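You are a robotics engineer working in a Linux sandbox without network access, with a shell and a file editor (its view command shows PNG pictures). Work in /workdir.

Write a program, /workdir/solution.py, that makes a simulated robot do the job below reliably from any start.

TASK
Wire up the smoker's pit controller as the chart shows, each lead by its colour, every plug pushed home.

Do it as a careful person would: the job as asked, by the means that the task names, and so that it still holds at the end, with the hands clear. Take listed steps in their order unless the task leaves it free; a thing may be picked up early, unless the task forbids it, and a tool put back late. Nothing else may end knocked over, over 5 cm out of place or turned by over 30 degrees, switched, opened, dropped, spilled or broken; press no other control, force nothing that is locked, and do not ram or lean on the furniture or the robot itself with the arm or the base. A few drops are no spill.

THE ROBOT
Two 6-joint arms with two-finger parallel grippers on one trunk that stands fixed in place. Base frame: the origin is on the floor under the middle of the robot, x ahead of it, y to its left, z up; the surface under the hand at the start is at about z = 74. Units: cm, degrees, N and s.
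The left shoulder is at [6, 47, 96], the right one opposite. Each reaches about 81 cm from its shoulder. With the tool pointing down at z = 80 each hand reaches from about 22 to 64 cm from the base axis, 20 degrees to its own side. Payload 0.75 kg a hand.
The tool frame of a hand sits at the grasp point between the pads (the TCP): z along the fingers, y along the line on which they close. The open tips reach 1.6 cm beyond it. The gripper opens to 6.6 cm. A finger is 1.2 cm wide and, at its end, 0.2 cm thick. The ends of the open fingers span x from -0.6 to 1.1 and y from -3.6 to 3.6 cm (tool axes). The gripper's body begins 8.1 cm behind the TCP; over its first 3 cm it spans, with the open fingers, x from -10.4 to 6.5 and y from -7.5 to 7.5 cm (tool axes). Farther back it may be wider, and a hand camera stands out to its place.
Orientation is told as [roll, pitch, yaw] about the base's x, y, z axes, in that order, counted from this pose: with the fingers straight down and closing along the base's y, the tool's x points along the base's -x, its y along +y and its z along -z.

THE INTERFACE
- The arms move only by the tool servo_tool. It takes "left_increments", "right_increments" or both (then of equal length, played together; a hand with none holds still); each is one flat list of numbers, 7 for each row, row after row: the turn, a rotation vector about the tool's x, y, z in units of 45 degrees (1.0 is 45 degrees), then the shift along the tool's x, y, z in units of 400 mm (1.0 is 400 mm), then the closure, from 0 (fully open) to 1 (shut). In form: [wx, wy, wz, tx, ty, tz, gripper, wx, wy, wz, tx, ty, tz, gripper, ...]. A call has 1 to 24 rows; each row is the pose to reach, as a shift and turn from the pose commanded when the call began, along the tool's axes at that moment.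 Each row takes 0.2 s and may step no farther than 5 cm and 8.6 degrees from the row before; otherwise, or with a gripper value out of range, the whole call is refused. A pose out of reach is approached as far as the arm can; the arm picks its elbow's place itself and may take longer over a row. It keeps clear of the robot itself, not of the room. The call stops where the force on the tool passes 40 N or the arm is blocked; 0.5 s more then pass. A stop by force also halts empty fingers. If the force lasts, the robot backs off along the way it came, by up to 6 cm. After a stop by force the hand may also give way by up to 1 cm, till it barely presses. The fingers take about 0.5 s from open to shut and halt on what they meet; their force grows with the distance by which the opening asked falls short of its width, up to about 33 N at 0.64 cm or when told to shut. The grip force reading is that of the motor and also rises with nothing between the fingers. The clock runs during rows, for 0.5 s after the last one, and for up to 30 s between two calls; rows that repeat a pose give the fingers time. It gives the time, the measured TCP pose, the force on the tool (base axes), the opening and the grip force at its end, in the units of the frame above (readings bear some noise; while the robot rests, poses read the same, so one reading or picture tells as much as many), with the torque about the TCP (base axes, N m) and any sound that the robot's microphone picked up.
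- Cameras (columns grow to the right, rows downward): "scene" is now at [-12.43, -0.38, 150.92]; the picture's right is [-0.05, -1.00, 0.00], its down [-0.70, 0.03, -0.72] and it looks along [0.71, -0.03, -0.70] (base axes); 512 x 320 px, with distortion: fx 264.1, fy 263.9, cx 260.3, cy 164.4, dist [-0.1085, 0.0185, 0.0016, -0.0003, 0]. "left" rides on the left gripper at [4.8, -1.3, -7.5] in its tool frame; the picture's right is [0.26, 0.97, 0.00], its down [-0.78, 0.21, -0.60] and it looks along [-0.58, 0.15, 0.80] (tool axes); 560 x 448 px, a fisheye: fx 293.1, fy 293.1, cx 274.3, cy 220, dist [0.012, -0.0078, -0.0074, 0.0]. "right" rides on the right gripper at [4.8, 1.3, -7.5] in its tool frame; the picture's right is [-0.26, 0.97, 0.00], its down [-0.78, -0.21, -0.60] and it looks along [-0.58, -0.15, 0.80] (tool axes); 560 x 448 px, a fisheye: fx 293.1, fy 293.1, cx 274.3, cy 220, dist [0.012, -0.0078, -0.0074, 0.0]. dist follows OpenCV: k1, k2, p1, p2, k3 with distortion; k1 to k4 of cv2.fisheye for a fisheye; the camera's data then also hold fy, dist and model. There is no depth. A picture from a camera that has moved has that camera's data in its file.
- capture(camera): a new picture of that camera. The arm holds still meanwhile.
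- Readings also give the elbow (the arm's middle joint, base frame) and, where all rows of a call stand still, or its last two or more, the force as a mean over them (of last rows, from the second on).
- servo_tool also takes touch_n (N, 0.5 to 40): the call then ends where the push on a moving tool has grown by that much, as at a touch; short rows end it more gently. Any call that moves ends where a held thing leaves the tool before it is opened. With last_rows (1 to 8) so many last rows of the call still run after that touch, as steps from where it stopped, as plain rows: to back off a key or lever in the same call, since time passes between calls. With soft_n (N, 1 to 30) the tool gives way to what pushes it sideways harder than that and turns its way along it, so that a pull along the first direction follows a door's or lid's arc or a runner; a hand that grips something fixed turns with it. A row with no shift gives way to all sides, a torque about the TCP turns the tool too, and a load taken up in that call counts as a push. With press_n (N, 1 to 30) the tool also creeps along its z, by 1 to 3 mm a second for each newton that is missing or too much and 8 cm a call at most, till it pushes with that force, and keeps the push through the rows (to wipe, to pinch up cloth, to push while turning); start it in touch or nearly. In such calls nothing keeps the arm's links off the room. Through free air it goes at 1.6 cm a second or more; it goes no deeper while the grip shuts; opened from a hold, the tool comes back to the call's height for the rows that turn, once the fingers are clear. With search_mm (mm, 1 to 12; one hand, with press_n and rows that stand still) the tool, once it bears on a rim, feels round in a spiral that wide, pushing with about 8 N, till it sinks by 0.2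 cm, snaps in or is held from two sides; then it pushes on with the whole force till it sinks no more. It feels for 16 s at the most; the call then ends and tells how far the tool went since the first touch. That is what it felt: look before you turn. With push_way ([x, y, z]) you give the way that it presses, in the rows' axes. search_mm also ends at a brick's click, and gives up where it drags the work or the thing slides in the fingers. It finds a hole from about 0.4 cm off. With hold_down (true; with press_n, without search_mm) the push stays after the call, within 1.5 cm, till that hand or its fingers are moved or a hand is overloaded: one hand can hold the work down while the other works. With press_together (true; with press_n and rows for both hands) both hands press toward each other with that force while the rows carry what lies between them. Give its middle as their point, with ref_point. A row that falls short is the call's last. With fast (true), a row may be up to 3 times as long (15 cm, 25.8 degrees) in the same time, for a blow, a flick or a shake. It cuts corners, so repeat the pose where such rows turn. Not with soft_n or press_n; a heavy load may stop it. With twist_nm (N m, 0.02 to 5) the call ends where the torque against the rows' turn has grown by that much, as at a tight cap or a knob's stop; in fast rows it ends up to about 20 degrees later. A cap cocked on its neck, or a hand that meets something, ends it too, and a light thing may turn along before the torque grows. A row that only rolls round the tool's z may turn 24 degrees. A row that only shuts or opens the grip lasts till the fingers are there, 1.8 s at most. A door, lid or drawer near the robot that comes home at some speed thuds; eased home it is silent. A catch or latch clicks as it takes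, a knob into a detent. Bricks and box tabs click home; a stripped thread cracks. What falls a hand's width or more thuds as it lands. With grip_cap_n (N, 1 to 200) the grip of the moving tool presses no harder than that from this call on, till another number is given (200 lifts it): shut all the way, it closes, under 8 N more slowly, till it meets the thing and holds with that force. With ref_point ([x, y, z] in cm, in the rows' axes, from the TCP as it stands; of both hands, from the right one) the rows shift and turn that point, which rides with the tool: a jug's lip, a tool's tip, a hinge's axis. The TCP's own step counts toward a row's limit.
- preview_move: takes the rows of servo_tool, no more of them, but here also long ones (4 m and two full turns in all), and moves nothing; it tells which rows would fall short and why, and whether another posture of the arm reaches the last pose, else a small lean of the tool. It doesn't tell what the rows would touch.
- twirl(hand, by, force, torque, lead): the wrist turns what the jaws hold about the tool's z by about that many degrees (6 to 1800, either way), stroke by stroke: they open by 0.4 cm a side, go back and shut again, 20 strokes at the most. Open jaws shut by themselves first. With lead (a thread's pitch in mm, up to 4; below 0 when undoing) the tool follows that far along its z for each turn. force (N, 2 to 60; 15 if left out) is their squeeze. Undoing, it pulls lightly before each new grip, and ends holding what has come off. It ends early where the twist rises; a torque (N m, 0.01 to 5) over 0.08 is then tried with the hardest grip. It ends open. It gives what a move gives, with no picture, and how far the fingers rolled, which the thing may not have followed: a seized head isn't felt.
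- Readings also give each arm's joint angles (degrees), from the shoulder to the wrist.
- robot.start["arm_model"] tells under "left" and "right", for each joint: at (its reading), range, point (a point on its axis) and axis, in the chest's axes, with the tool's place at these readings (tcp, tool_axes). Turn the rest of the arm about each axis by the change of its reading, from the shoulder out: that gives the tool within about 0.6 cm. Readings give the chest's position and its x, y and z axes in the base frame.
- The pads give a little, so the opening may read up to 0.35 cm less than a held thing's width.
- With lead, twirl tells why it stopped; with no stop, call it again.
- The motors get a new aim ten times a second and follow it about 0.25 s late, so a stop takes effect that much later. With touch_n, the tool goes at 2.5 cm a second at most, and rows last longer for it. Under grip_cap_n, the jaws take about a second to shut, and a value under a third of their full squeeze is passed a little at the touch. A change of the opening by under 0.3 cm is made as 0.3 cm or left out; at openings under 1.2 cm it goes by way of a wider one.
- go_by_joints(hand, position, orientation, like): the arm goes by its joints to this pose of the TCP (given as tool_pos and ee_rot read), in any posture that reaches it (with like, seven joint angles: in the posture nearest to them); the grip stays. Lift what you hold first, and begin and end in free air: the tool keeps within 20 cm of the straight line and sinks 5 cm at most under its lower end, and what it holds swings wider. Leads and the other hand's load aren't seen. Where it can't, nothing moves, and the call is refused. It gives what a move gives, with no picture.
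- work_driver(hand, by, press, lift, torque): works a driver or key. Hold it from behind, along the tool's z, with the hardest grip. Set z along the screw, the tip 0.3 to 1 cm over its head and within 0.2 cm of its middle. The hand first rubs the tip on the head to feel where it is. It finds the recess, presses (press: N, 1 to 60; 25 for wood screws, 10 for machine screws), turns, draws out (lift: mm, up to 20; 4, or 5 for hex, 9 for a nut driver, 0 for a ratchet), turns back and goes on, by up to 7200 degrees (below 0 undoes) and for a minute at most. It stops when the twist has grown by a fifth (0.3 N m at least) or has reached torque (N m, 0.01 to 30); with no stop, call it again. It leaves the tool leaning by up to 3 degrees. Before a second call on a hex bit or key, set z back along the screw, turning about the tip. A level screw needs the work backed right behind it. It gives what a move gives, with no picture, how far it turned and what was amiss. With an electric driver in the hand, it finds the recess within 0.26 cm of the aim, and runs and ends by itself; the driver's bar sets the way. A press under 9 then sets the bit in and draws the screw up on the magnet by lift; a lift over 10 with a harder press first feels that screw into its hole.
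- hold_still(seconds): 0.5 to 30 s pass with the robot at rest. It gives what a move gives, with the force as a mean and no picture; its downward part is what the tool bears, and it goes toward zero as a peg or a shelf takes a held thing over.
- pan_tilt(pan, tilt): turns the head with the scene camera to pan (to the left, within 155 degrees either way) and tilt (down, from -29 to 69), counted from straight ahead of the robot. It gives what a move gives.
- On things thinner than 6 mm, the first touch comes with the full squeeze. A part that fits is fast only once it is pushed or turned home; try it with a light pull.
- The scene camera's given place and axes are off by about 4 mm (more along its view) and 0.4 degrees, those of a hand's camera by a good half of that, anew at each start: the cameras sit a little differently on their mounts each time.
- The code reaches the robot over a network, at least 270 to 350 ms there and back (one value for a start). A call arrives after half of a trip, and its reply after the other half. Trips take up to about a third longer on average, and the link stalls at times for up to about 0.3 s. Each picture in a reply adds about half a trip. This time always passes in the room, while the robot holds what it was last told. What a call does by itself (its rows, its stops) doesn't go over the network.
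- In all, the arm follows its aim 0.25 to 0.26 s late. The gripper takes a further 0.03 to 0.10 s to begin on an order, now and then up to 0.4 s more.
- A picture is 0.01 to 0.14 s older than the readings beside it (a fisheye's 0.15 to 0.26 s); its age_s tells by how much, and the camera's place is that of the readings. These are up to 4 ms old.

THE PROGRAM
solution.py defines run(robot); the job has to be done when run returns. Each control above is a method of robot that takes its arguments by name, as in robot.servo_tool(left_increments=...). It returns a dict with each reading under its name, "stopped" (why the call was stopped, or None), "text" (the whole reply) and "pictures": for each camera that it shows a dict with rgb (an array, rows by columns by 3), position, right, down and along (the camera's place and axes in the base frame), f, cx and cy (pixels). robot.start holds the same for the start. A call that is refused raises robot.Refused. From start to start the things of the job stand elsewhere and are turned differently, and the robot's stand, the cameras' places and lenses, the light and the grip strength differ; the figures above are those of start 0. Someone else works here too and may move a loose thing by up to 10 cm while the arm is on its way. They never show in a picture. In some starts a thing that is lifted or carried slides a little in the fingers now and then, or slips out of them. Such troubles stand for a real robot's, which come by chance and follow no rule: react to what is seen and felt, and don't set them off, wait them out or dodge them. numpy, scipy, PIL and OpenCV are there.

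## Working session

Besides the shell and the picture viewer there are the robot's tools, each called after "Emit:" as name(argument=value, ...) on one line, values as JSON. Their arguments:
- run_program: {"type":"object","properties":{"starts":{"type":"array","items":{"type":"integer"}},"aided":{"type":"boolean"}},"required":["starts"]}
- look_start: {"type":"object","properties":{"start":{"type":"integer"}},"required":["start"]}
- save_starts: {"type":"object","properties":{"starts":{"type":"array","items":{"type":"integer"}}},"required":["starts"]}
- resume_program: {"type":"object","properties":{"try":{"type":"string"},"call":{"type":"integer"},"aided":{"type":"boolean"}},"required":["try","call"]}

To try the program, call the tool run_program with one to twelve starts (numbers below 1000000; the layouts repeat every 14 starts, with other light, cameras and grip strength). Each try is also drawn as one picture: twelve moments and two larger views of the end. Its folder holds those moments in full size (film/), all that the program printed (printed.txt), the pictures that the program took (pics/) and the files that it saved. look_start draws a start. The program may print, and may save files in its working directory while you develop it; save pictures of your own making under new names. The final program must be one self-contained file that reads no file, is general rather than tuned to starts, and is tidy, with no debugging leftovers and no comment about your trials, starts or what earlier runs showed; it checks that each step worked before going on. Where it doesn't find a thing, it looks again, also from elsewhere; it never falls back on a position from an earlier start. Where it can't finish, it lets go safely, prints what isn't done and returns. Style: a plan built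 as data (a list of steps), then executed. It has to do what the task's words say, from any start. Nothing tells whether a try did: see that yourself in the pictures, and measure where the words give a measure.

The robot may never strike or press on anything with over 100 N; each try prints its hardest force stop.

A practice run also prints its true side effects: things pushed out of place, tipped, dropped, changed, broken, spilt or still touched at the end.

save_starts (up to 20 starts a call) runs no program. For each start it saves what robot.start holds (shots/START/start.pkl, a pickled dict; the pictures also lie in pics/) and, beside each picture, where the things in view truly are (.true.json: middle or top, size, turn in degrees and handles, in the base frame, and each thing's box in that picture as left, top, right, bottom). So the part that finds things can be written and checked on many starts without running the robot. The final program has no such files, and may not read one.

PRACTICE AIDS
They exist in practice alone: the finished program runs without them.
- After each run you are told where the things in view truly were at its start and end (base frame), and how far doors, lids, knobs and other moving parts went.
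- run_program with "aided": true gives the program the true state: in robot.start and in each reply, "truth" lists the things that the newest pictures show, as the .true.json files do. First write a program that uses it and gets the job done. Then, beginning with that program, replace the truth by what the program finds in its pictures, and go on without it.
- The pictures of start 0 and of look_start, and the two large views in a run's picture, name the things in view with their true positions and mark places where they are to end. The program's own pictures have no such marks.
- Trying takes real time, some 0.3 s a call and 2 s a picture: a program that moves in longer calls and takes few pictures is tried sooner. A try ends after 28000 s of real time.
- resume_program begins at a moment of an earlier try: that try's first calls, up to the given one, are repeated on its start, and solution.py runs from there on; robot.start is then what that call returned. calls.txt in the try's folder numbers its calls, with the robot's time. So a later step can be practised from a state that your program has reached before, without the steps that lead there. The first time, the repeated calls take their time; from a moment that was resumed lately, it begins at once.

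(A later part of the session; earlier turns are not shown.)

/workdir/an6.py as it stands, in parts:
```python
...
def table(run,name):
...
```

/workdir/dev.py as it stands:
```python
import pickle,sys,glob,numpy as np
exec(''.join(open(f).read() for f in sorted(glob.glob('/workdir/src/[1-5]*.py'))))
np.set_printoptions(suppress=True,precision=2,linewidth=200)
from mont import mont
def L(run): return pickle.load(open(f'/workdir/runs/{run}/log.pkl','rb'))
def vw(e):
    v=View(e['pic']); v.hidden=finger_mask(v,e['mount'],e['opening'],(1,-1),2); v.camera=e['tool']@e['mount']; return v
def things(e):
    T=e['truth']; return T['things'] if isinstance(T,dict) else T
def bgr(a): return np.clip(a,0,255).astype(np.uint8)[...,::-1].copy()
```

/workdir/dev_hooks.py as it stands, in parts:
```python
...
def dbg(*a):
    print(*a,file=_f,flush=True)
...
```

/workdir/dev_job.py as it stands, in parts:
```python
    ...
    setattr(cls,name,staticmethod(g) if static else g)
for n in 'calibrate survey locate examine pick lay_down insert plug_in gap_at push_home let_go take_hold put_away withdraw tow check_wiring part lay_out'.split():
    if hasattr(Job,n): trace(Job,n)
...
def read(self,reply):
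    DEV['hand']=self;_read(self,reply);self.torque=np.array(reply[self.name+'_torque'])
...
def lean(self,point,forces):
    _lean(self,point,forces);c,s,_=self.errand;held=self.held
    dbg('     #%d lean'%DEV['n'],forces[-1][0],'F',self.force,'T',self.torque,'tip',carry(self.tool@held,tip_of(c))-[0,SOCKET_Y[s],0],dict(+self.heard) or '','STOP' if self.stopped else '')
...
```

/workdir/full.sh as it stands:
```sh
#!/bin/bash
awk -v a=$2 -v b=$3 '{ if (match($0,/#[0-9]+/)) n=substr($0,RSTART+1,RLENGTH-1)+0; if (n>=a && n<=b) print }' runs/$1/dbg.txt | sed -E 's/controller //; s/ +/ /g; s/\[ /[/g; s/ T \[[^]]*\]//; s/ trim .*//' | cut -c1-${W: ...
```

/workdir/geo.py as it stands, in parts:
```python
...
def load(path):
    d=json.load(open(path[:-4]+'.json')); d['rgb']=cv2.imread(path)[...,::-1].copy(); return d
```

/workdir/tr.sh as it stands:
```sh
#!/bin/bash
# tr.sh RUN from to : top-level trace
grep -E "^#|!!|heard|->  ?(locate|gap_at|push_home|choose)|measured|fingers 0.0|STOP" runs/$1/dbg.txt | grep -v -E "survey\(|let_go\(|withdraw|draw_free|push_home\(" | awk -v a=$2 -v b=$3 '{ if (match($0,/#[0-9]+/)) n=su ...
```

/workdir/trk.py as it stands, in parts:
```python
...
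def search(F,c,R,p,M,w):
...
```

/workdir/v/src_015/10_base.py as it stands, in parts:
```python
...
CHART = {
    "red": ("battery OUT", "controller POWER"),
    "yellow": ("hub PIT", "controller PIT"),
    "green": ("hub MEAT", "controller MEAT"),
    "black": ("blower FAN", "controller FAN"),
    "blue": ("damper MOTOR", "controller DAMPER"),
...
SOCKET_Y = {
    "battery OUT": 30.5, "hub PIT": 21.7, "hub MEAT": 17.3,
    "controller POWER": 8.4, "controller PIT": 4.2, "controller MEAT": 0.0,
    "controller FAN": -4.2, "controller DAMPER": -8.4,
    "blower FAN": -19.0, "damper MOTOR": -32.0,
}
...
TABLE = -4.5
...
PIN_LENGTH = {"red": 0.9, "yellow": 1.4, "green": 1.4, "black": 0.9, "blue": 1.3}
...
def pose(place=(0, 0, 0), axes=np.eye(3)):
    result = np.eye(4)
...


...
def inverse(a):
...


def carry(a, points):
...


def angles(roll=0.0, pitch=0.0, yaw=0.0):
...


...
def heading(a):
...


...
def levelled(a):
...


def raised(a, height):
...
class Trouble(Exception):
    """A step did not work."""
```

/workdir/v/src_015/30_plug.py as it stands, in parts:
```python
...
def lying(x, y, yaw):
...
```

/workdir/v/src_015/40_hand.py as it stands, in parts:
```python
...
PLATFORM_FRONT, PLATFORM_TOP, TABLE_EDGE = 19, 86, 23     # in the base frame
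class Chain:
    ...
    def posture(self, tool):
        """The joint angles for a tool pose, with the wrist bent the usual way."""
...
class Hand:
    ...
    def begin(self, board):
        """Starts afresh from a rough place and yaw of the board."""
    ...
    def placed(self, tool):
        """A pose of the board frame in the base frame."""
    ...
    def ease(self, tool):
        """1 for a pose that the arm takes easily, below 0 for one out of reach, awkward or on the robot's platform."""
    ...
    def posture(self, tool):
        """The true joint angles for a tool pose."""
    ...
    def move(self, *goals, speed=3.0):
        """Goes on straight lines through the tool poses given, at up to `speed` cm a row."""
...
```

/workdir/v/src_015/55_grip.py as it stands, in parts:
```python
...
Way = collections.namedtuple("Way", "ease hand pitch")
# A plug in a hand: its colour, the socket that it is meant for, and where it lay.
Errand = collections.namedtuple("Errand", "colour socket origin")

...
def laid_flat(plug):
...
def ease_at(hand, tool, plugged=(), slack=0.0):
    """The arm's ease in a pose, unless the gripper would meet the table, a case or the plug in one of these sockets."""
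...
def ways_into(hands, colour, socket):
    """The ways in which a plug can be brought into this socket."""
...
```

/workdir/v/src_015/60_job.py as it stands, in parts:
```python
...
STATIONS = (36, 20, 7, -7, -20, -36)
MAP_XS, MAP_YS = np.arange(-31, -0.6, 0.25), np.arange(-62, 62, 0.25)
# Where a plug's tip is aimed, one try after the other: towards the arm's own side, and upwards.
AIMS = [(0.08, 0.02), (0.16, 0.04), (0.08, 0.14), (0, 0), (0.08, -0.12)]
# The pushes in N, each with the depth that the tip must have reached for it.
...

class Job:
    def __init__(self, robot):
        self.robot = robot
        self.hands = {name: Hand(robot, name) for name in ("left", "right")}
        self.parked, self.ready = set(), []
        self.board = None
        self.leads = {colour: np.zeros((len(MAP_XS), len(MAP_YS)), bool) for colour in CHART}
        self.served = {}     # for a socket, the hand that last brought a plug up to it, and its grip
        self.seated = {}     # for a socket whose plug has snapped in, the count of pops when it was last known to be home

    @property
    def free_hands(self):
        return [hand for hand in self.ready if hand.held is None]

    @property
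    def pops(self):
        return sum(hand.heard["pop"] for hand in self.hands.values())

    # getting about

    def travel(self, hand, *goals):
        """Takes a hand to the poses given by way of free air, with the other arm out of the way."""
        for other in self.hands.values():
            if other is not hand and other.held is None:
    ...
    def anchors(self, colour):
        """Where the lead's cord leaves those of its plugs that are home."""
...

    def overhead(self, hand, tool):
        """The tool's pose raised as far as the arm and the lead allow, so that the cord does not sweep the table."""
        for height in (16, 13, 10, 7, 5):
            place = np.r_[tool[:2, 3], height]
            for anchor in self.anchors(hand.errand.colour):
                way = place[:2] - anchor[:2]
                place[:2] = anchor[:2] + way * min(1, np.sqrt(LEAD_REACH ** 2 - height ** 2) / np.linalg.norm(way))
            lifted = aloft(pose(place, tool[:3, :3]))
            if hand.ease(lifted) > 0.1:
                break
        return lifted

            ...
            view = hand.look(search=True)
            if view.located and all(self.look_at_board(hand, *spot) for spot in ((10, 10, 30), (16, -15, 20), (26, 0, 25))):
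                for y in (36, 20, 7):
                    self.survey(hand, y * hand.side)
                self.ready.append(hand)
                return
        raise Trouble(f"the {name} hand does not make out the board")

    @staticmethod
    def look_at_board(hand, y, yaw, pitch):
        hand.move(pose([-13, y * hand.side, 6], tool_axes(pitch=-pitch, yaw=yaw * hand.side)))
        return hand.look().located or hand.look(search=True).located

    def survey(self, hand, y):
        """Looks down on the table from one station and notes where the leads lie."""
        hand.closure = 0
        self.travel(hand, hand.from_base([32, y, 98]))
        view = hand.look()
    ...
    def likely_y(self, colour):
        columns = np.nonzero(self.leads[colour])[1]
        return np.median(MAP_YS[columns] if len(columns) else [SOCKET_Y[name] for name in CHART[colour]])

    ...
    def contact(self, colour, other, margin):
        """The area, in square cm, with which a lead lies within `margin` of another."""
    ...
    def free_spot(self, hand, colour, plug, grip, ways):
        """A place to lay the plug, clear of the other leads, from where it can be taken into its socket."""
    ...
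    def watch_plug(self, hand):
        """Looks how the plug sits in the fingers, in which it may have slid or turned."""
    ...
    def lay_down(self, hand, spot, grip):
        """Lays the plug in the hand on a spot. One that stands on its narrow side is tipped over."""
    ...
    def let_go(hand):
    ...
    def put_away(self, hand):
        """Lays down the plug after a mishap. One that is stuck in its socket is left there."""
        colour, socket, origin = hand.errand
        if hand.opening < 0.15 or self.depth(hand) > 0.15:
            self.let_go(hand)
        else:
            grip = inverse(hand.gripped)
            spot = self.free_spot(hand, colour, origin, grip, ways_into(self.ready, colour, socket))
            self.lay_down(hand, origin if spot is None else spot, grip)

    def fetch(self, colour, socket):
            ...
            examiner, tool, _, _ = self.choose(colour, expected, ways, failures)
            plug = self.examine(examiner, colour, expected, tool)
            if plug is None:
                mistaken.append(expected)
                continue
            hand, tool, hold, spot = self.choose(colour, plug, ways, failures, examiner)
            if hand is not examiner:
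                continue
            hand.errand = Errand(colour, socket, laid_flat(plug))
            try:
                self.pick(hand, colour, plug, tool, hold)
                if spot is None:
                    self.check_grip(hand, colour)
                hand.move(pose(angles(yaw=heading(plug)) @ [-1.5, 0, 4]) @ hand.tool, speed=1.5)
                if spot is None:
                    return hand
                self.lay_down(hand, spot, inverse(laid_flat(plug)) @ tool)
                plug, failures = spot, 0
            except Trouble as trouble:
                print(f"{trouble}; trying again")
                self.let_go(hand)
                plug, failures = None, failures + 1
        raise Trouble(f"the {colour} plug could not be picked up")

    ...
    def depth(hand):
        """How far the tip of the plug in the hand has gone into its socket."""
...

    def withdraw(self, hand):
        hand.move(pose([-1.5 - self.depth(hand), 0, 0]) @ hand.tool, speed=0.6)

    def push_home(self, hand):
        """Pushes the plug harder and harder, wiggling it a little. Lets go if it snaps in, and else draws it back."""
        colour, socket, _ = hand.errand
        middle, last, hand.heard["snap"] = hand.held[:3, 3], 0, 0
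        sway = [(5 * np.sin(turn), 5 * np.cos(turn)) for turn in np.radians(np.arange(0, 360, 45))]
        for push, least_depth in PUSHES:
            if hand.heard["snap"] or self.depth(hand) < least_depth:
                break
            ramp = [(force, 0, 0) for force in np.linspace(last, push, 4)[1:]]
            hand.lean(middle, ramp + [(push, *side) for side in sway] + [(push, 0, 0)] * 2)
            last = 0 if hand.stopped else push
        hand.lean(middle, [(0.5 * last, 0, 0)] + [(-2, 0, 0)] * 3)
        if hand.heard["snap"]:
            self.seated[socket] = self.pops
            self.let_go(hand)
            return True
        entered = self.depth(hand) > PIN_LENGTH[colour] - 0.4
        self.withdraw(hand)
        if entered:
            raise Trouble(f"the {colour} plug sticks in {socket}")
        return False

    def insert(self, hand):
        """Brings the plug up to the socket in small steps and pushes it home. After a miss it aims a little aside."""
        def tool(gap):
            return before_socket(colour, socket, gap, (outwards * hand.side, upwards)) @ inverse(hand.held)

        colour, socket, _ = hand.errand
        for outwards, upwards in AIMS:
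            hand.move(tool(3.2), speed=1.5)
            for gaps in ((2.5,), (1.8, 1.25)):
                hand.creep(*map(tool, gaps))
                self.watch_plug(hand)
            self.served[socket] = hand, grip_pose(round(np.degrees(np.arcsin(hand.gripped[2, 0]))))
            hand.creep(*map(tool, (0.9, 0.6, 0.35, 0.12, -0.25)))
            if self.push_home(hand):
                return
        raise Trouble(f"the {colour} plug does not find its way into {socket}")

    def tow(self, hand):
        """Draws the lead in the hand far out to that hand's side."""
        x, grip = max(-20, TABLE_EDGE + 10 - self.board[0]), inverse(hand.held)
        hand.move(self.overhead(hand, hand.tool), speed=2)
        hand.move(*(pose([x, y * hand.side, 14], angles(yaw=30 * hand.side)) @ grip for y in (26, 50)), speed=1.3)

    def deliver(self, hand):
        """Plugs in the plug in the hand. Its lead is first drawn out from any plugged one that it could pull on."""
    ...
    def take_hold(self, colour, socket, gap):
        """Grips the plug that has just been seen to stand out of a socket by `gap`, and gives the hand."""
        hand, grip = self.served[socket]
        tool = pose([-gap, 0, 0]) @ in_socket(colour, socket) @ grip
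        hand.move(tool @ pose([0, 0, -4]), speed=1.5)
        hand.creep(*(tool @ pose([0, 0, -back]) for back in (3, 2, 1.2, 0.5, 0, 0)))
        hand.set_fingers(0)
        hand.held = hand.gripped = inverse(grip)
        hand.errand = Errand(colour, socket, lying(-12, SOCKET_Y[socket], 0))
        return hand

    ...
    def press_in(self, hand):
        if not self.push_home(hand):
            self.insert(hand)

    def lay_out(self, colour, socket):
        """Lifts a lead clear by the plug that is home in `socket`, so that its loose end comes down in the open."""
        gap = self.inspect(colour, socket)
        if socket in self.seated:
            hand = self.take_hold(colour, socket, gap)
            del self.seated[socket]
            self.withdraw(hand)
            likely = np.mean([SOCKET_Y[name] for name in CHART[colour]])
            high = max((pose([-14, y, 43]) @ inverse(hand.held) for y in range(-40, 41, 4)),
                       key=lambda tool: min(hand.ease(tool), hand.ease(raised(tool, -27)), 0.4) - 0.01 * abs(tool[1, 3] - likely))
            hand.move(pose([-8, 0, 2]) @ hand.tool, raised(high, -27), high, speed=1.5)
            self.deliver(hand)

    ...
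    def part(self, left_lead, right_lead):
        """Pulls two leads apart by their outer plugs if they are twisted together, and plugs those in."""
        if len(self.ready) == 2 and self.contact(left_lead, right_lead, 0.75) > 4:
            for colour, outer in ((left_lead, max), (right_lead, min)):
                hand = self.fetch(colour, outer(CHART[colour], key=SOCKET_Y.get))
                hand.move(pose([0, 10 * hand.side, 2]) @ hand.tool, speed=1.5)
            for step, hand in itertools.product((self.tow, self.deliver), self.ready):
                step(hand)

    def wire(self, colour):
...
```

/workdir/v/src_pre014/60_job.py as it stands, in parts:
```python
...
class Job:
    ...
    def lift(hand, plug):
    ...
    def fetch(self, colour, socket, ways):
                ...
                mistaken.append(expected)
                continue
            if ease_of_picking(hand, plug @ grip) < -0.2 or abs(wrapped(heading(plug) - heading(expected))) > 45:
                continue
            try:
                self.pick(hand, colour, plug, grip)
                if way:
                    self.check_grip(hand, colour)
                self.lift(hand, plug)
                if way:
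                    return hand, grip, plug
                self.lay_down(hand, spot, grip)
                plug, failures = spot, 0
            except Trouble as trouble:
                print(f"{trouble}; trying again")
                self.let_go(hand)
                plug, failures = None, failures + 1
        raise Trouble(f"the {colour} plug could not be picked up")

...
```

View /workdir/v/m.png

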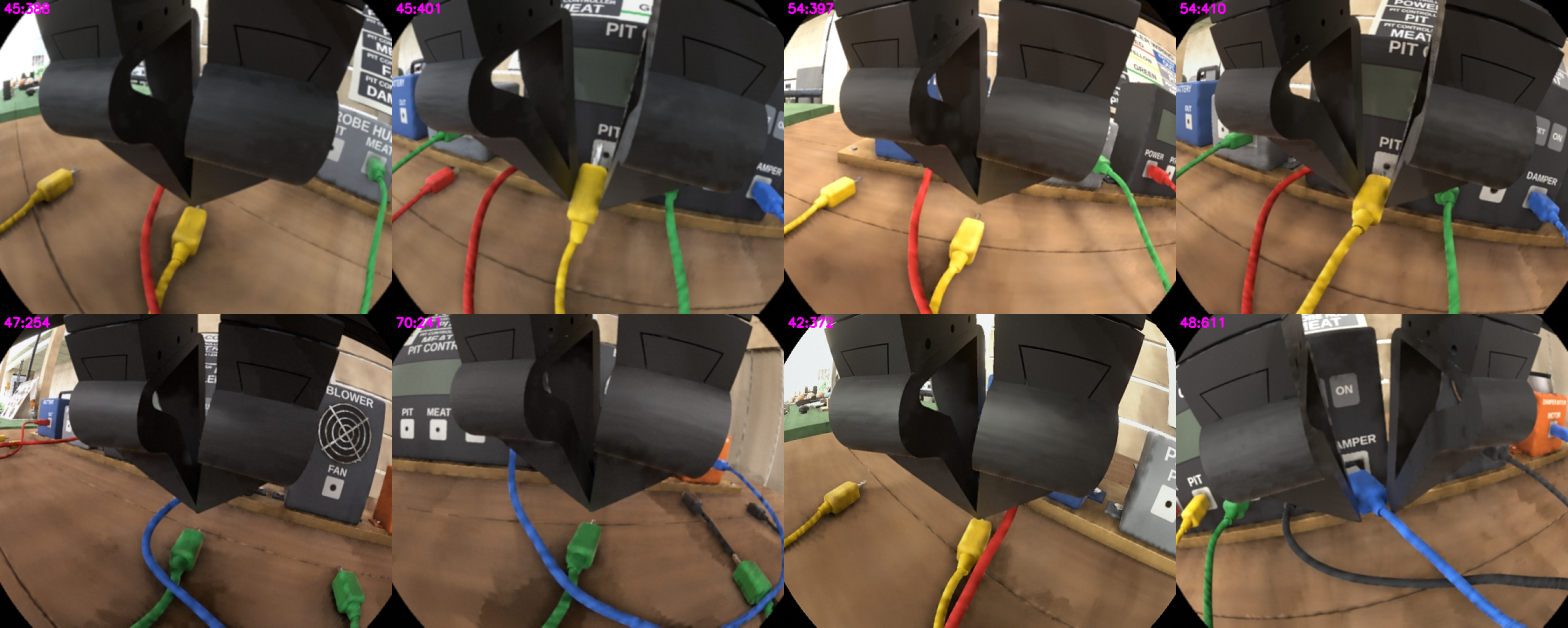

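```bash
cd /workdir && ./full.sh 015_start45 378 400 | grep -v -E "creep err|  fit" | head -30; ./full.sh 015_start54 387 408 | grep -v -E "creep err|  fit" | head -30; R=015 RAD=18 python3 zoom.py 3 45:379:-14:22 54:388:-14:22 42:365:-14:22 56:300:-14:22 70:428:-14:22 48:358:-14:22
```

```text
 #378 look left jump [-0.04 0.07 0.05 -0.14 -0.13 -0.13]
#378 t=806 plug_in(yellow, PIT)
#378 t=806 gap_at(yellow, PIT)
#378 t=806 locate(yellow, PIT, [])
#378 t=806 survey(left, 36)
 #380 look left jump [0.04 -0. 0.02 0.01 -0.03 -0.08]
#380 t=809 survey(left, 20)
 #382 look left jump [0.01 -0. 0.02 0.06 -0.08 0.06]
 -> locate [-12.6 26.5 -3.85] [0. 0. 24.]
 -> choose [left [-13.05 26.3 -2.29] [-180. 30. -156.] hold0.0 None]
#382 t=813 examine(left, yellow, [-12.6 26.5 -3.85] [0. 0. 24.], [-13.05 26.3 -2.29] [-180. 30. -156.])
 #384 look left jump [0.1 0.02 0.04 0.16 0.06 0.29]
 #386 look left LOST jump [-0.03 -0. 0.08 -0.03 -0.04 -0. ]
 measured yellow 110/127 [-12.66 26.52 -3.85] [0. 0. 27.] true [41.7, 26.6, 74.6] 27 tilt 0 mine [41.2, 26.8, 74.4]
 -> examine [-12.66 26.52 -3.85] [0. 0. 27.]
 -> choose [left [-13.1 26.3 -2.29] [-180. 30. -153.] hold0.0 None]
#386 t=821 pick(left, yellow, [-12.66 26.52 -3.85] [0. 0. 27.], [-13.1 26.3 -2.29] [-180. 30. -153.], hold0.0)
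 #388 look left LOST jump [-0.01 -0.05 0.08 0.04 -0.09 0.01]
 fit yellow [0.17 -0.01 -0.01 0.85 0.23 0.66] 60/68 [-12.51 26.59 -3.86] [0.9 0.2 27.7] true [41.7, 26.6, 74.6] 27 tilt 0 mine [41.4, 26.9, 74.4]
 #391 fingers 2.4 -> 2.40 F [-4.5 3.3 4. ] q [42. 29. 117. -48. 37. 113.]
 #394 fingers 0.0 -> 1.19 F [0.8 0.2 2.8] q [42. 31. 117. -50. 35. 116.]
 contact ('yellow', 'blue', 1.25) 0.0
 #396 ['heard: pop']
#398 t=847 insert(left:yellow:PIT)
 #387 look left jump [0.05 0.03 0.1 -0.2 0.29 0.05]
#387 t=780 plug_in(yellow, PIT)
#387 t=780 gap_at(yellow, PIT)
#387 t=780 locate(yellow, PIT, [])
#387 t=780 survey(left, 36)
 #389 look left jump [-0.05 0.01 0.01 -0.08 -0.04 0.06]
#389 t=782 survey(left, 20)
 #391 look left jump [-0.01 0.04 -0.18 -0.02 -0.16 0.05]
 -> locate [-7.95 27.51 -3.85] [0. 0. -12.]
 -> choose [left [-8.55 27.64 -2.3 ] [-180. 34. 168.] hold0.0 None]
#391 t=786 examine(left, yellow, [-7.95 27.51 -3.85] [0. 0. -12.], [-8.55 27.64 -2.3 ] [-180. 34. 168.])
 #393 look left jump [0.23 -0.09 -0.05 0.25 0.27 0.11]
 #395 look left jump [-0.04 -0.04 -0.06 -0. 0.05 0.1 ]
 measured yellow 125/125 [-8.03 27.53 -3.85] [0. 0. -11.2] true [46.2, 27.4, 74.6] -11 tilt 0 mine [47.0, 27.0, 74.3]
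 -> examine [-8.03 27.53 -3.85] [0. 0. -11.2]
 -> choose [left [-8.64 27.65 -2.3 ] [180. 34. 168.8] hold0.0 None]
#395 t=793 pick(left, yellow, [-8.03 27.53 -3.85] [0. 0. -11.2], [-8.64 27.65 -2.3 ] [180. 34. 168.8], hold0.0)
 #397 look left jump [-0.09 0.02 -0.03 -0.06 -0.08 0.06]
 fit yellow [0.06 0.02 -0.01 0.46 0.31 -0.29] 66/70 [-7.97 27.54 -3.86] [0.5 0.3 -11.5] true [46.2, 27.4, 74.6] -11 tilt 0 mine [47.1, 27.0, 74.3]
 #400 fingers 2.4 -> 2.41 F [-5.2 2.4 3.4] q [31. 28. 121. -103. 15. 120.]
 #403 fingers 0.0 -> 1.20 F [-2. 2.2 3.2] q [31. 30. 121. -112. 15. 130.]
 contact ('yellow', 'blue', 1.25) 0.0
 #405 ['heard: pop']
#407 t=819 insert(left:yellow:PIT)
```

View /workdir/v/m.png

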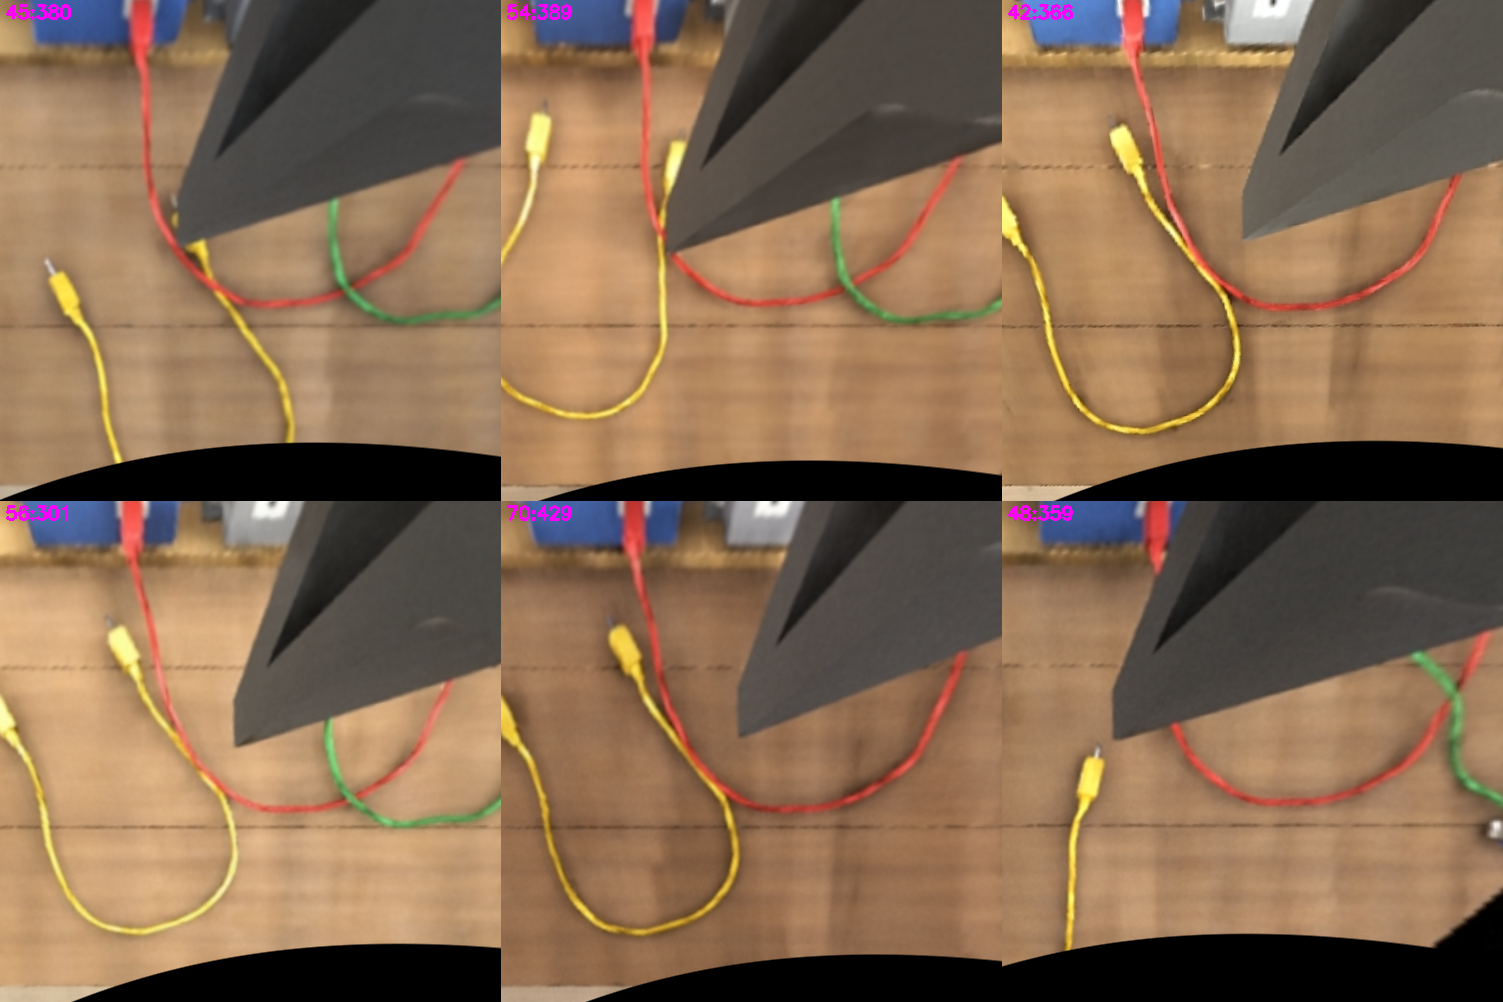

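```bash
cd /workdir && for s in 42 51 56 65 70; do ./tr.sh 015_start$s 120 130 | grep -E "locate \[|measured" | head -2; done; R=015 RAD=26 python3 zoom.py 3 42:123:-20:-22 51:124:-20:-22 56:124:-20:-22 65:123:-20:-22 70:123:-20:-22 42:30:-20:-5
```

```text
 -> locate [-19.5 -17.5] [72.]
 measured blue 123/127 [-19.47 -17.18 -3.67] [ 2.3 8.9 70.2] true [34.7, -11.9, 74.7] -111 tilt 4 mine [34.4, -11.9, 75.0]
 -> locate [-19.5 -11.71] [60.]
 measured blue 123/142 [-19.46 -11.67 -3.56] [ 2.6 5.8 57.8] true [34.8, -11.4, 74.7] 57 tilt 2 mine [34.7, -11.6, 74.8]
 -> locate [-28.5 -14.64] [72.]
 -> locate [-20.4 -13.35] [72.]
 measured blue 123/138 [-20.57 -13.1 -3.5 ] [-1.5 7.4 74.1] true [33.6, -12.6, 74.9] 74 tilt 5 mine [32.9, -12.7, 74.8]
 -> locate [-27. -17.29] [60.]
 measured blue 64/128 [-27.16 -17.4] [60.8] true [27.0, -12.1, 74.8] 60 tilt 2 mine [26.9, -12.7, 74.7]
```

View /workdir/v/m.png

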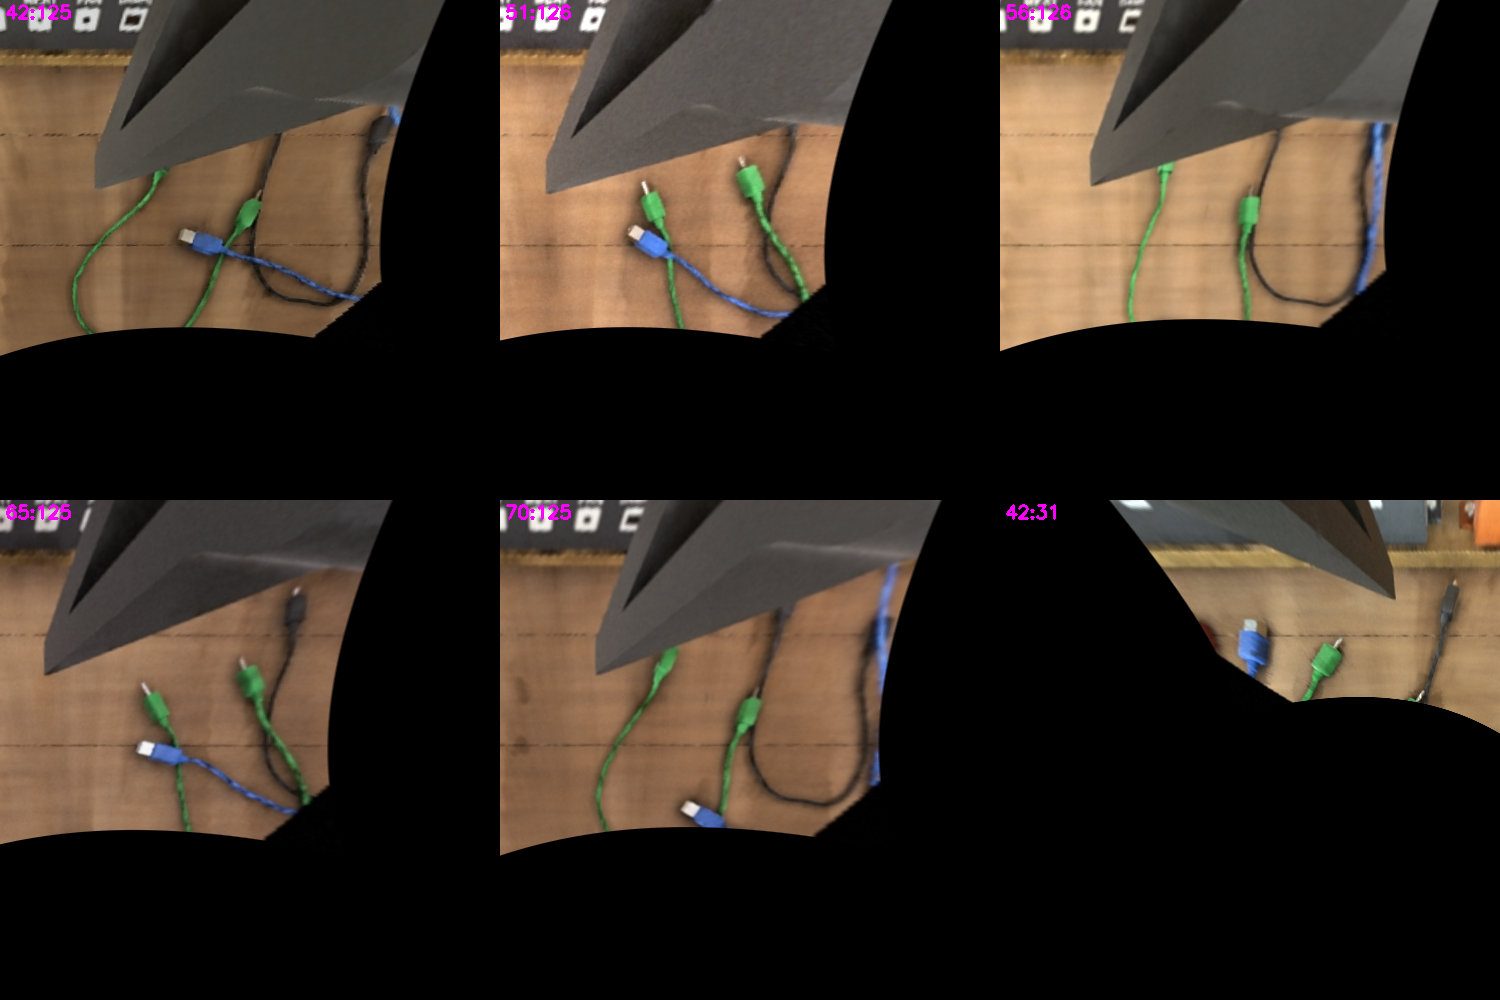

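```bash
cd /workdir && python3 - <<'E'
import re
p='src/60_job.py';s=open(p).read()
def rep(a,b):
    global s
    assert s.count(a)==1,a
    s=s.replace(a,b)
rep('''    def overhead(self, hand, tool):''','''    @property
    def loops(self):
        """The leads with both plugs home."""
        return [colour for colour in CHART if len(self.anchors(colour)) == 2]

    def overhead(self, hand, tool):''')
rep('''    @staticmethod
    def check_grip(hand, colour):''','''    def lift(self, hand, plug):
        """Lifts the plug off the table. If a plugged lead lies across its cord, it is tipped up so that the lead slides off."""
        def worth(candidate):
            tool, steepness, turn = candidate
            return min(ease_at(hand, tool), hand.ease(raised(tool, 6)), 0.3) + 0.01 * steepness - 0.001 * abs(turn)

        hand.move(pose(angles(yaw=heading(plug)) @ [-1.5, 0, 4]) @ hand.tool, speed=1.5)
        x, y, _ = np.moveaxis(carry(inverse(levelled(plug)), MAP_CELLS), -1, 0)
        behind = (x > -10) & (x < -1) & (np.abs(y) < 0.7 - 0.3 * x)
        if any(np.sum(self.leads[other] & behind) > 6 for other in self.loops):
            tool, _, _ = max(((pose([-9, plug[1, 3], 7], angles(0, -steepness, heading(plug) + turn)) @ inverse(hand.held), steepness, turn)
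                              for steepness in (55, 45, 35) for turn in range(-60, 61, 15)), key=worth)
            if ease_at(hand, tool) > 0 and hand.ease(raised(tool, 6)) > 0:
                hand.move(tool, speed=1.5)
                hand.move(raised(tool, 6), speed=1)

    @staticmethod
    def check_grip(hand, colour):''')
rep('''MAP_XS, MAP_YS = np.arange(-31, -0.6, 0.25), np.arange(-62, 62, 0.25)
''','''MAP_XS, MAP_YS = np.arange(-31, -0.6, 0.25), np.arange(-62, 62, 0.25)
MAP_CELLS = np.dstack(np.broadcast_arrays(MAP_XS[:, None], MAP_YS, TABLE))
''')
rep('''                hand.move(pose(angles(yaw=heading(plug)) @ [-1.5, 0, 4]) @ hand.tool, speed=1.5)
                if spot is None:
                    return hand''','''                self.lift(hand, plug)
                if spot is None:
                    return hand''')
rep('''        """Lays down the plug after a mishap. One that is stuck in its socket is left there."""
        colour, socket, origin = hand.errand
        if hand.opening < 0.15 or self.depth(hand) > 0.15:
            self.let_go(hand)
        else:
            grip = inverse(hand.gripped)
            spot = self.free_spot(hand, colour, origin, grip, ways_into(self.ready, colour, socket))
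            self.lay_down(hand, origin if spot is None else spot, grip)
''','''        """Lays the plug down nearby after a mishap. One that is deep in its socket is left there."""
        colour, socket = hand.errand
        if hand.opening < 0.15 or self.entered(hand):
            self.let_go(hand)
            return
        if self.depth(hand) > -1.5:
            self.withdraw(hand)
        self.leads[colour][:] = False
        grip, here = inverse(hand.gripped), laid_flat(hand.tool @ hand.gripped)
        spot = self.free_spot(hand, colour, here, grip, ways_into(self.ready, colour, socket))
        self.lay_down(hand, lying(-12, here[1, 3], heading(here)) if spot is None else spot, grip)
''')
rep('hand.errand = Errand(colour, socket, laid_flat(plug))','hand.errand = Errand(colour, socket)')
rep('hand.errand = Errand(colour, socket, lying(-12, SOCKET_Y[socket], 0))','hand.errand = Errand(colour, socket)')
rep('''    def withdraw(self, hand):''','''    def entered(self, hand):
        return self.depth(hand) > PIN_LENGTH[hand.errand.colour] - 0.4

    def withdraw(self, hand):''')
rep('''wiggling it a little. Lets go if it snaps in, and else draws it back."""
        colour, socket, _ = hand.errand
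''','''wiggling it a little. If it snaps in, lets go and tells so."""
''')
rep('''        if hand.heard["snap"]:
            self.seated[socket] = self.pops
            self.let_go(hand)
            return True
        entered = self.depth(hand) > PIN_LENGTH[colour] - 0.4
        self.withdraw(hand)
        if entered:
            raise Trouble(f"the {colour} plug sticks in {socket}")
        return False
''','''        if not hand.heard["snap"]:
            return False
        self.seated[hand.errand.socket] = self.pops
        self.let_go(hand)
        return True
''')
rep('''        colour, socket, _ = hand.errand
        for outwards, upwards in AIMS:''','''        colour, socket = hand.errand
        for outwards, upwards in AIMS:''')
rep('''            if self.push_home(hand):
                return
        raise Trouble(f"the {colour} plug does not find''','''            if self.push_home(hand):
                return
            self.watch_plug(hand)
            if self.entered(hand):
                raise Trouble(f"the {colour} plug sticks in {socket}")
            self.withdraw(hand)
        raise Trouble(f"the {colour} plug does not find''')
rep('''    def tow(self, hand):
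        """Draws the lead in the hand far out to that hand's side."""
        x, grip = max(-20, TABLE_EDGE + 10 - self.board[0]), inverse(hand.held)
''','''    def tow(self, hand, away):
        """Draws the lead in the hand far out to that hand's side, keeping `away` from the board."""
        x, grip = max(-away, TABLE_EDGE + 10 - self.board[0]), inverse(hand.held)
''')
rep('''        colour, socket, _ = hand.errand
        for other, ends in CHART.items():
            apart = sum(SOCKET_Y[name] for name in CHART[colour]) - sum(SOCKET_Y[name] for name in ends)
            if (not self.anchors(colour) and len(self.anchors(other)) == 2 and apart * hand.side > 50
                    and self.contact(colour, other, 1.25) > 0.2):
                self.tow(hand)
                break
''','''        colour, socket = hand.errand
        if not self.anchors(colour) and any((middle_y(colour) - middle_y(other)) * hand.side > 25
                                            and self.contact(colour, other, 1.25) > 0.2 for other in self.loops):
            self.tow(hand, 20)
''')
rep('''class Job:
''','''def middle_y(colour):
    return np.mean([SOCKET_Y[name] for name in CHART[colour]])


class Job:
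''')
rep('''        return np.median(MAP_YS[columns] if len(columns) else [SOCKET_Y[name] for name in CHART[colour]])''','''        return np.median(MAP_YS[columns]) if len(columns) else middle_y(colour)''')
rep('''            likely = np.mean([SOCKET_Y[name] for name in CHART[colour]])
''','')
rep('abs(tool[1, 3] - likely))\n            hand.move(pose([-8','abs(tool[1, 3] - middle_y(colour)))\n            hand.move(pose([-8')
rep('''        if not self.push_home(hand):
            self.insert(hand)
''','''        """Pushes in a plug that stands out. If it sticks, it is pulled out, to be picked up anew."""
        if not self.push_home(hand):
            self.withdraw(hand)
            raise Trouble(f"the {hand.errand.colour} plug does not snap into {hand.errand.socket}")
''')
rep('''            for step, hand in itertools.product((self.tow, self.deliver), self.ready):
                step(hand)
''','''            for hand in self.ready:
                self.tow(hand, 16)
            for hand in self.ready:
                self.deliver(hand)
''')
open(p,'w').write(s)
p='src/55_grip.py';s=open(p).read()
rep('''# A plug in a hand: its colour, the socket that it is meant for, and where it lay.
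Errand = collections.namedtuple("Errand", "colour socket origin")''','''# A plug in a hand: its colour and the socket that it is meant for.
Errand = collections.namedtuple("Errand", "colour socket")''')
open(p,'w').write(s)
p='dev_job.py';s=open(p).read()
rep("c,s,_=self.errand","c,s=self.errand")
rep("examine pick lay_down","examine pick lift lay_down")
open(p,'w').write(s)
E
grep -n "origin\|, _ = hand.errand" src/*.py; cat t9.py | head -30; grep -h "fingers 0.0" runs/015*/dbg.txt | awk '{print $5}' | sort -n | uniq -c | tr '\n' ' '
```

```text
src/10_base.py:13:# The board frame has its origin in the controller's MEAT socket, x into the
import pickle,sys,glob,numpy as np,time
exec(''.join(open(f).read() for f in sorted(glob.glob('/workdir/src/*.py'))))
np.set_printoptions(suppress=True,precision=2,linewidth=200)
class R: pass
r=R();r.start=pickle.load(open('shots/0/start.pkl','rb'))
J=Job(r);J.ready=list(J.hands.values())
print(np.degrees(np.arcsin(inverse(grip_pose(26))[2,0])),carry(grip_pose(26),FINGER_HEEL))
for bx,by in((54,5),(54,-5.2),(49,-5.2)):
    J.board=np.array([bx,by,78.5,0])
    for h in J.ready: h.begin(J.board)
    for c,s in WIRING:
        out=[]
        W=ways_into(J.ready,c,s)
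        for hand in J.ready:
            ws=[w for w in W if w.hand is hand]
            for w in ws[:1]+ws[-1:]:
                likely = np.mean([SOCKET_Y[name] for name in CHART[c]])
                high = max((pose([-14, y, 43]) @ grip_pose(w.pitch) for y in range(-40, 41, 4)),
                       key=lambda tool: min(hand.ease(tool), hand.ease(raised(tool, -27)), 0.4) - 0.01 * abs(tool[1, 3] - likely))
                out.append('%s%d y%d %.1f %.1f'%(hand.name[0],w.pitch,high[1,3],hand.ease(high),hand.ease(raised(high,-27))))
        print(s,out)
h=J.ready[1]
for roll in (45,-45,75):
  for p in (10,26,38):
    g=grip_pose(p);t=clear_of_table('blue',lying(-14,-10,0)@pose(axes=angles(roll))@g,inverse(g));print(roll,p,(t@inverse(g))[2,3]-LYING_HEIGHT,h.ease(t))
      1 0.00       1 0.20      13 1.18      49 1.19      33 1.20      29 1.21      15 1.22       1 1.30       1 1.39       2 1.46       6 1.48      10 1.49      12 1.50       2 1.51       6 1.52       1 1.60       1 1.69 
```

```bash
cd /workdir && grep -n -E "fingers 0.0 -> (1.30|1.39|1.69|1.60|0.20|0.00)" runs/015*/dbg.txt | cut -c1-120; cat > an26.py <<'E'
import pickle,glob,re,sys,numpy as np,collections
cnt=collections.Counter()
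for d in sorted(glob.glob('runs/01[45]_*')):
    C={n:o for n,k,kw,o in pickle.load(open(d+'/calls.pkl','rb'))};txt=open(d+'/dbg.txt').read()
    for m in re.finditer(r'^#(\d+) t=\d+ push_home\((left|right)[:,] ?(\w+)',txt,re.M):
        n=int(m[1]);o=C[n];w=o[m[2]+'_opening']-(1.6 if m[3]=='blue' else 1.3);cnt[round(w,2)]+=1
        if w>-.05: print(d,n,m[3],round(w,2),re.search(r'-> push_home (\w+)|!! push',txt[m.end():])[0])
print(sorted(cnt.items()))
E
python3 an26.py
cat > t10.py <<'E'
import pickle,sys,glob,re,numpy as np,time
exec(''.join(open(f).read() for f in sorted(glob.glob('/workdir/src/*.py'))))
np.set_printoptions(suppress=True,precision=2,linewidth=200)
class R: pass
r=R();r.start=pickle.load(open('shots/0/start.pkl','rb'))
J=Job(r)
def nums(s): return [float(x) for x in re.findall(r'-?\d+\.?\d*(?:e-?\d+)?',s)]
bad=0;n=0
for d in sorted(glob.glob('runs/015*')):
    log=pickle.load(open(d+'/log.pkl','rb'))
    for l in open(d+'/dbg.txt'):
        m=re.match(r'#(\d+) t=\d+ pick\((.*)',l)
        if not m: continue
        a=m[2].split(', ');hand=J.hands[a[0]];hand.begin(log[-1]['state'][:4])
        v=nums(a[2]);plug=pose(v[:3],angles(*v[3:6]));v=nums(a[3]);T=pose(v[:3],angles(*v[3:6]));held=inverse(T)@plug
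        def worth(candidate):
            tool, steepness, turn = candidate
            return min(ease_at(hand, tool), hand.ease(raised(tool, 6)), 0.3) + 0.01 * steepness - 0.001 * abs(turn)
        tool,s,t=max(((pose([-9, plug[1, 3], 7], angles(0, -steepness, heading(plug) + turn)) @ inverse(held), steepness, turn)
                              for steepness in (55, 45, 35) for turn in range(-60, 61, 15)), key=worth)
        e=min(ease_at(hand, tool), hand.ease(raised(tool, 6)));n+=1
        if s<55 or abs(t)>30 or e<.29: print(d[-2:],m[1],a[0],a[1],plug[:2,3],round(heading(plug)),s,t,round(e,2),hand.chain.posture(hand.placed(tool)).round(),hand.chain.posture(hand.placed(T)).round())
print(n)
E
python3 t10.py
```

```text
runs/015_start44/dbg.txt:413:     #321 fingers 0.0 -> 1.30 F [-1.3  3.5  7.8] q [ 47.  35. 110. -56.  43. 122.]
runs/015_start48/dbg.txt:1279:     #635 fingers 0.0 -> 1.60 F [ 1.8 -1.   7. ] q [ 61.  40.  94. -33.  33.  36.]
runs/015_start54/dbg.txt:349:     #257 fingers 0.0 -> 0.00 F [-4.2 -2.7 13.4] q [ 44.  32. 109. -40.  26.  78.]
runs/015_start65/dbg.txt:643:     #487 fingers 0.0 -> 1.39 F [ 3.6  1.3 15.7] q [ 38.  36. 105. -48.  46. 116.]
runs/015_start65/dbg.txt:667:     #505 fingers 0.0 -> 0.20 F [-1.2 -1.8  4. ] q [ 35.  35. 105. -42.  44. 110.]
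runs/015_start70/dbg.txt:339:     #275 fingers 0.0 -> 1.69 F [-6.1 10.2  4.6] q [ 61.  60.  53. -24.  83. 123.]
[(-1.6, 1), (-0.14, 1), (-0.13, 19), (-0.12, 69), (-0.11, 113), (-0.1, 74), (-0.09, 13), (-0.08, 2)]
42 172 left red [-17.51  18.44] -35 55 -30 0.29 [  10.   28.  130.  117.   61. -159.] [ 38.  24. 126.  -6.  12.   9.]
44 446 right black [ -9.47 -28.8 ] 17 55 -60 0.52 [ 55.  30. 125. -76.  78. 155.] [ 22.  22. 132. -10.   8.  15.]
45 344 left green [-15.75   1.78] -46 55 -45 0.35 [  31.   57.   89.  119.   79. -150.] [  57.   40.  105. -126.   10.  135.]
45 564 right black [-12.84 -28.17] 18 55 -45 0.58 [ 54.  34. 120. -93.  74. 153.] [ 31.  25. 126. -32.   9.  42.]
45 788 left red [-15.64  -3.47] -69 55 60 0.74 [  69.   56.   78. -108.   65.  136.] [ 55.  47.  81.  18.  23. -30.]
46 362 left yellow [-13.78  28.24] -19 55 45 0.59 [ 54.  34. 120. -93.  74. 153.] [ 32.  24. 128. -34.   8.  46.]
47 170 left red [-20.69   5.31] 100 55 -60 1 [ 65.  58.  62. -68.  94. 123.] [ 57.  48.  77.  -7.  73. 160.]
47 524 right black [-19.65 -32.32] -122 55 45 0.9 [ 50.  53.  72. -53. 107. 137.] [ 39.  32. 109.  -7.  56. 166.]
48 192 right green [-14.09 -10.42] 41 55 -45 0.69 [  62.   37.  114. -105.   67.  151.] [ 44.  31. 113.  -4.  14.   7.]
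48 212 left green [-16.42   6.51] 87 55 -60 0.12 [ 70.  71.  39. -75.  92. 110.] [ 55.  56.  57.   2.  69. 140.]
48 298 left green [-26.3   24.42] 164 35 45 0.53 [  20.   57.   51.   39.  109. -131.] [  47.   33.  108.   11.   55. -157.]
48 502 right black [ -4.73 -40.5 ] 10 55 45 0.39 [ -30.   28.  130.   89.   72. -157.] [  0.  28. 117.  10.  17. -18.]
51 363 left yellow [-11.58  29.53] -15 55 45 0.35 [ 54.  39. 119. -94.  83. 158.] [  29.   25.  131. -126.    9.  139.]
52 290 right yellow [-18.25  20.85] 42 45 -15 0.52 [  70.   69.   51. -114.   49.  127.] [ 70.  63.  53. -39.  31.  57.]
52 383 left yellow [-18.95  -1.11] -86 55 0 0.29 [  41.   54.   80.  121.   56. -143.] [ 57.  50.  75.  28.  31. -51.]
54 83 right blue [-6.52 -4.61] 43 55 -45 0.88 [  67.   51.   89. -103.   72.  141.] [45. 47. 83. -3. 21.  4.]
54 395 left yellow [-8.03 27.53] -11 55 45 0.56 [ 55.  45. 108. -90.  89. 154.] [  31.   30.  122. -112.   12.  129.]
54 478 right black [-14.23 -28.96] 27 55 45 0.33 [  -5.   36.  122.   99.   77. -158.] [  21.   24.  133.  114.   11. -116.]
54 603 left red [-24.89  -1.18] -155 55 60 0.8 [  33.   56.   77.  106.   67. -135.] [  53.   59.   58.   31.   73. -114.]
65 342 left yellow [-11.55  29.49] -15 55 45 0.35 [ 55.  40. 118. -94.  83. 158.] [  30.   25.  131. -126.    9.  139.]
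65 605 right blue [ -4.55 -31.75] 1 55 -45 0.65 [ 52.  39. 112. -80.  85. 152.] [ 22.  34. 103. -11.  35.  29.]
70 136 left blue [-27.16 -17.4 ] 61 55 -60 -3.07 [  64.   71.   11.  -22.   86. -116.] [ 63.  62.  51.  31.  54. -72.]
70 156 right blue [-15.8   -2.52] 55 55 -45 0.69 [  69.   54.   81. -109.   65.  138.] [57. 45. 85. -4. 20.  6.]
70 198 left red [-17.18  18.64] -33 55 -45 0.74 [   6.   32.  120.   97.   67. -150.] [ 38.  24. 126.  -7.  13.  12.]
70 306 left green [-14.84  -0.28] -171 55 60 0.98 [  29.   44.   92.   98.   61. -145.] [  48.   58.   53.   12.   77. -127.]
70 372 left green [-19.95  13.12] 154 55 60 0.5 [  20.   58.   49.   45.  108. -126.] [  46.   32.  106.    1.   44. -161.]
167
```

Emit:
save_starts(starts=[45,54,47,70])

```text
shots/45: start.pkl, pics/000_scene.true.json, pics/000_right.true.json, pics/000_left.true.json
shots/54: start.pkl, pics/000_scene.true.json, pics/000_right.true.json, pics/000_left.true.json
shots/47: start.pkl, pics/000_scene.true.json, pics/000_right.true.json, pics/000_left.true.json
shots/70: start.pkl, pics/000_scene.true.json, pics/000_right.true.json, pics/000_left.true.json
```

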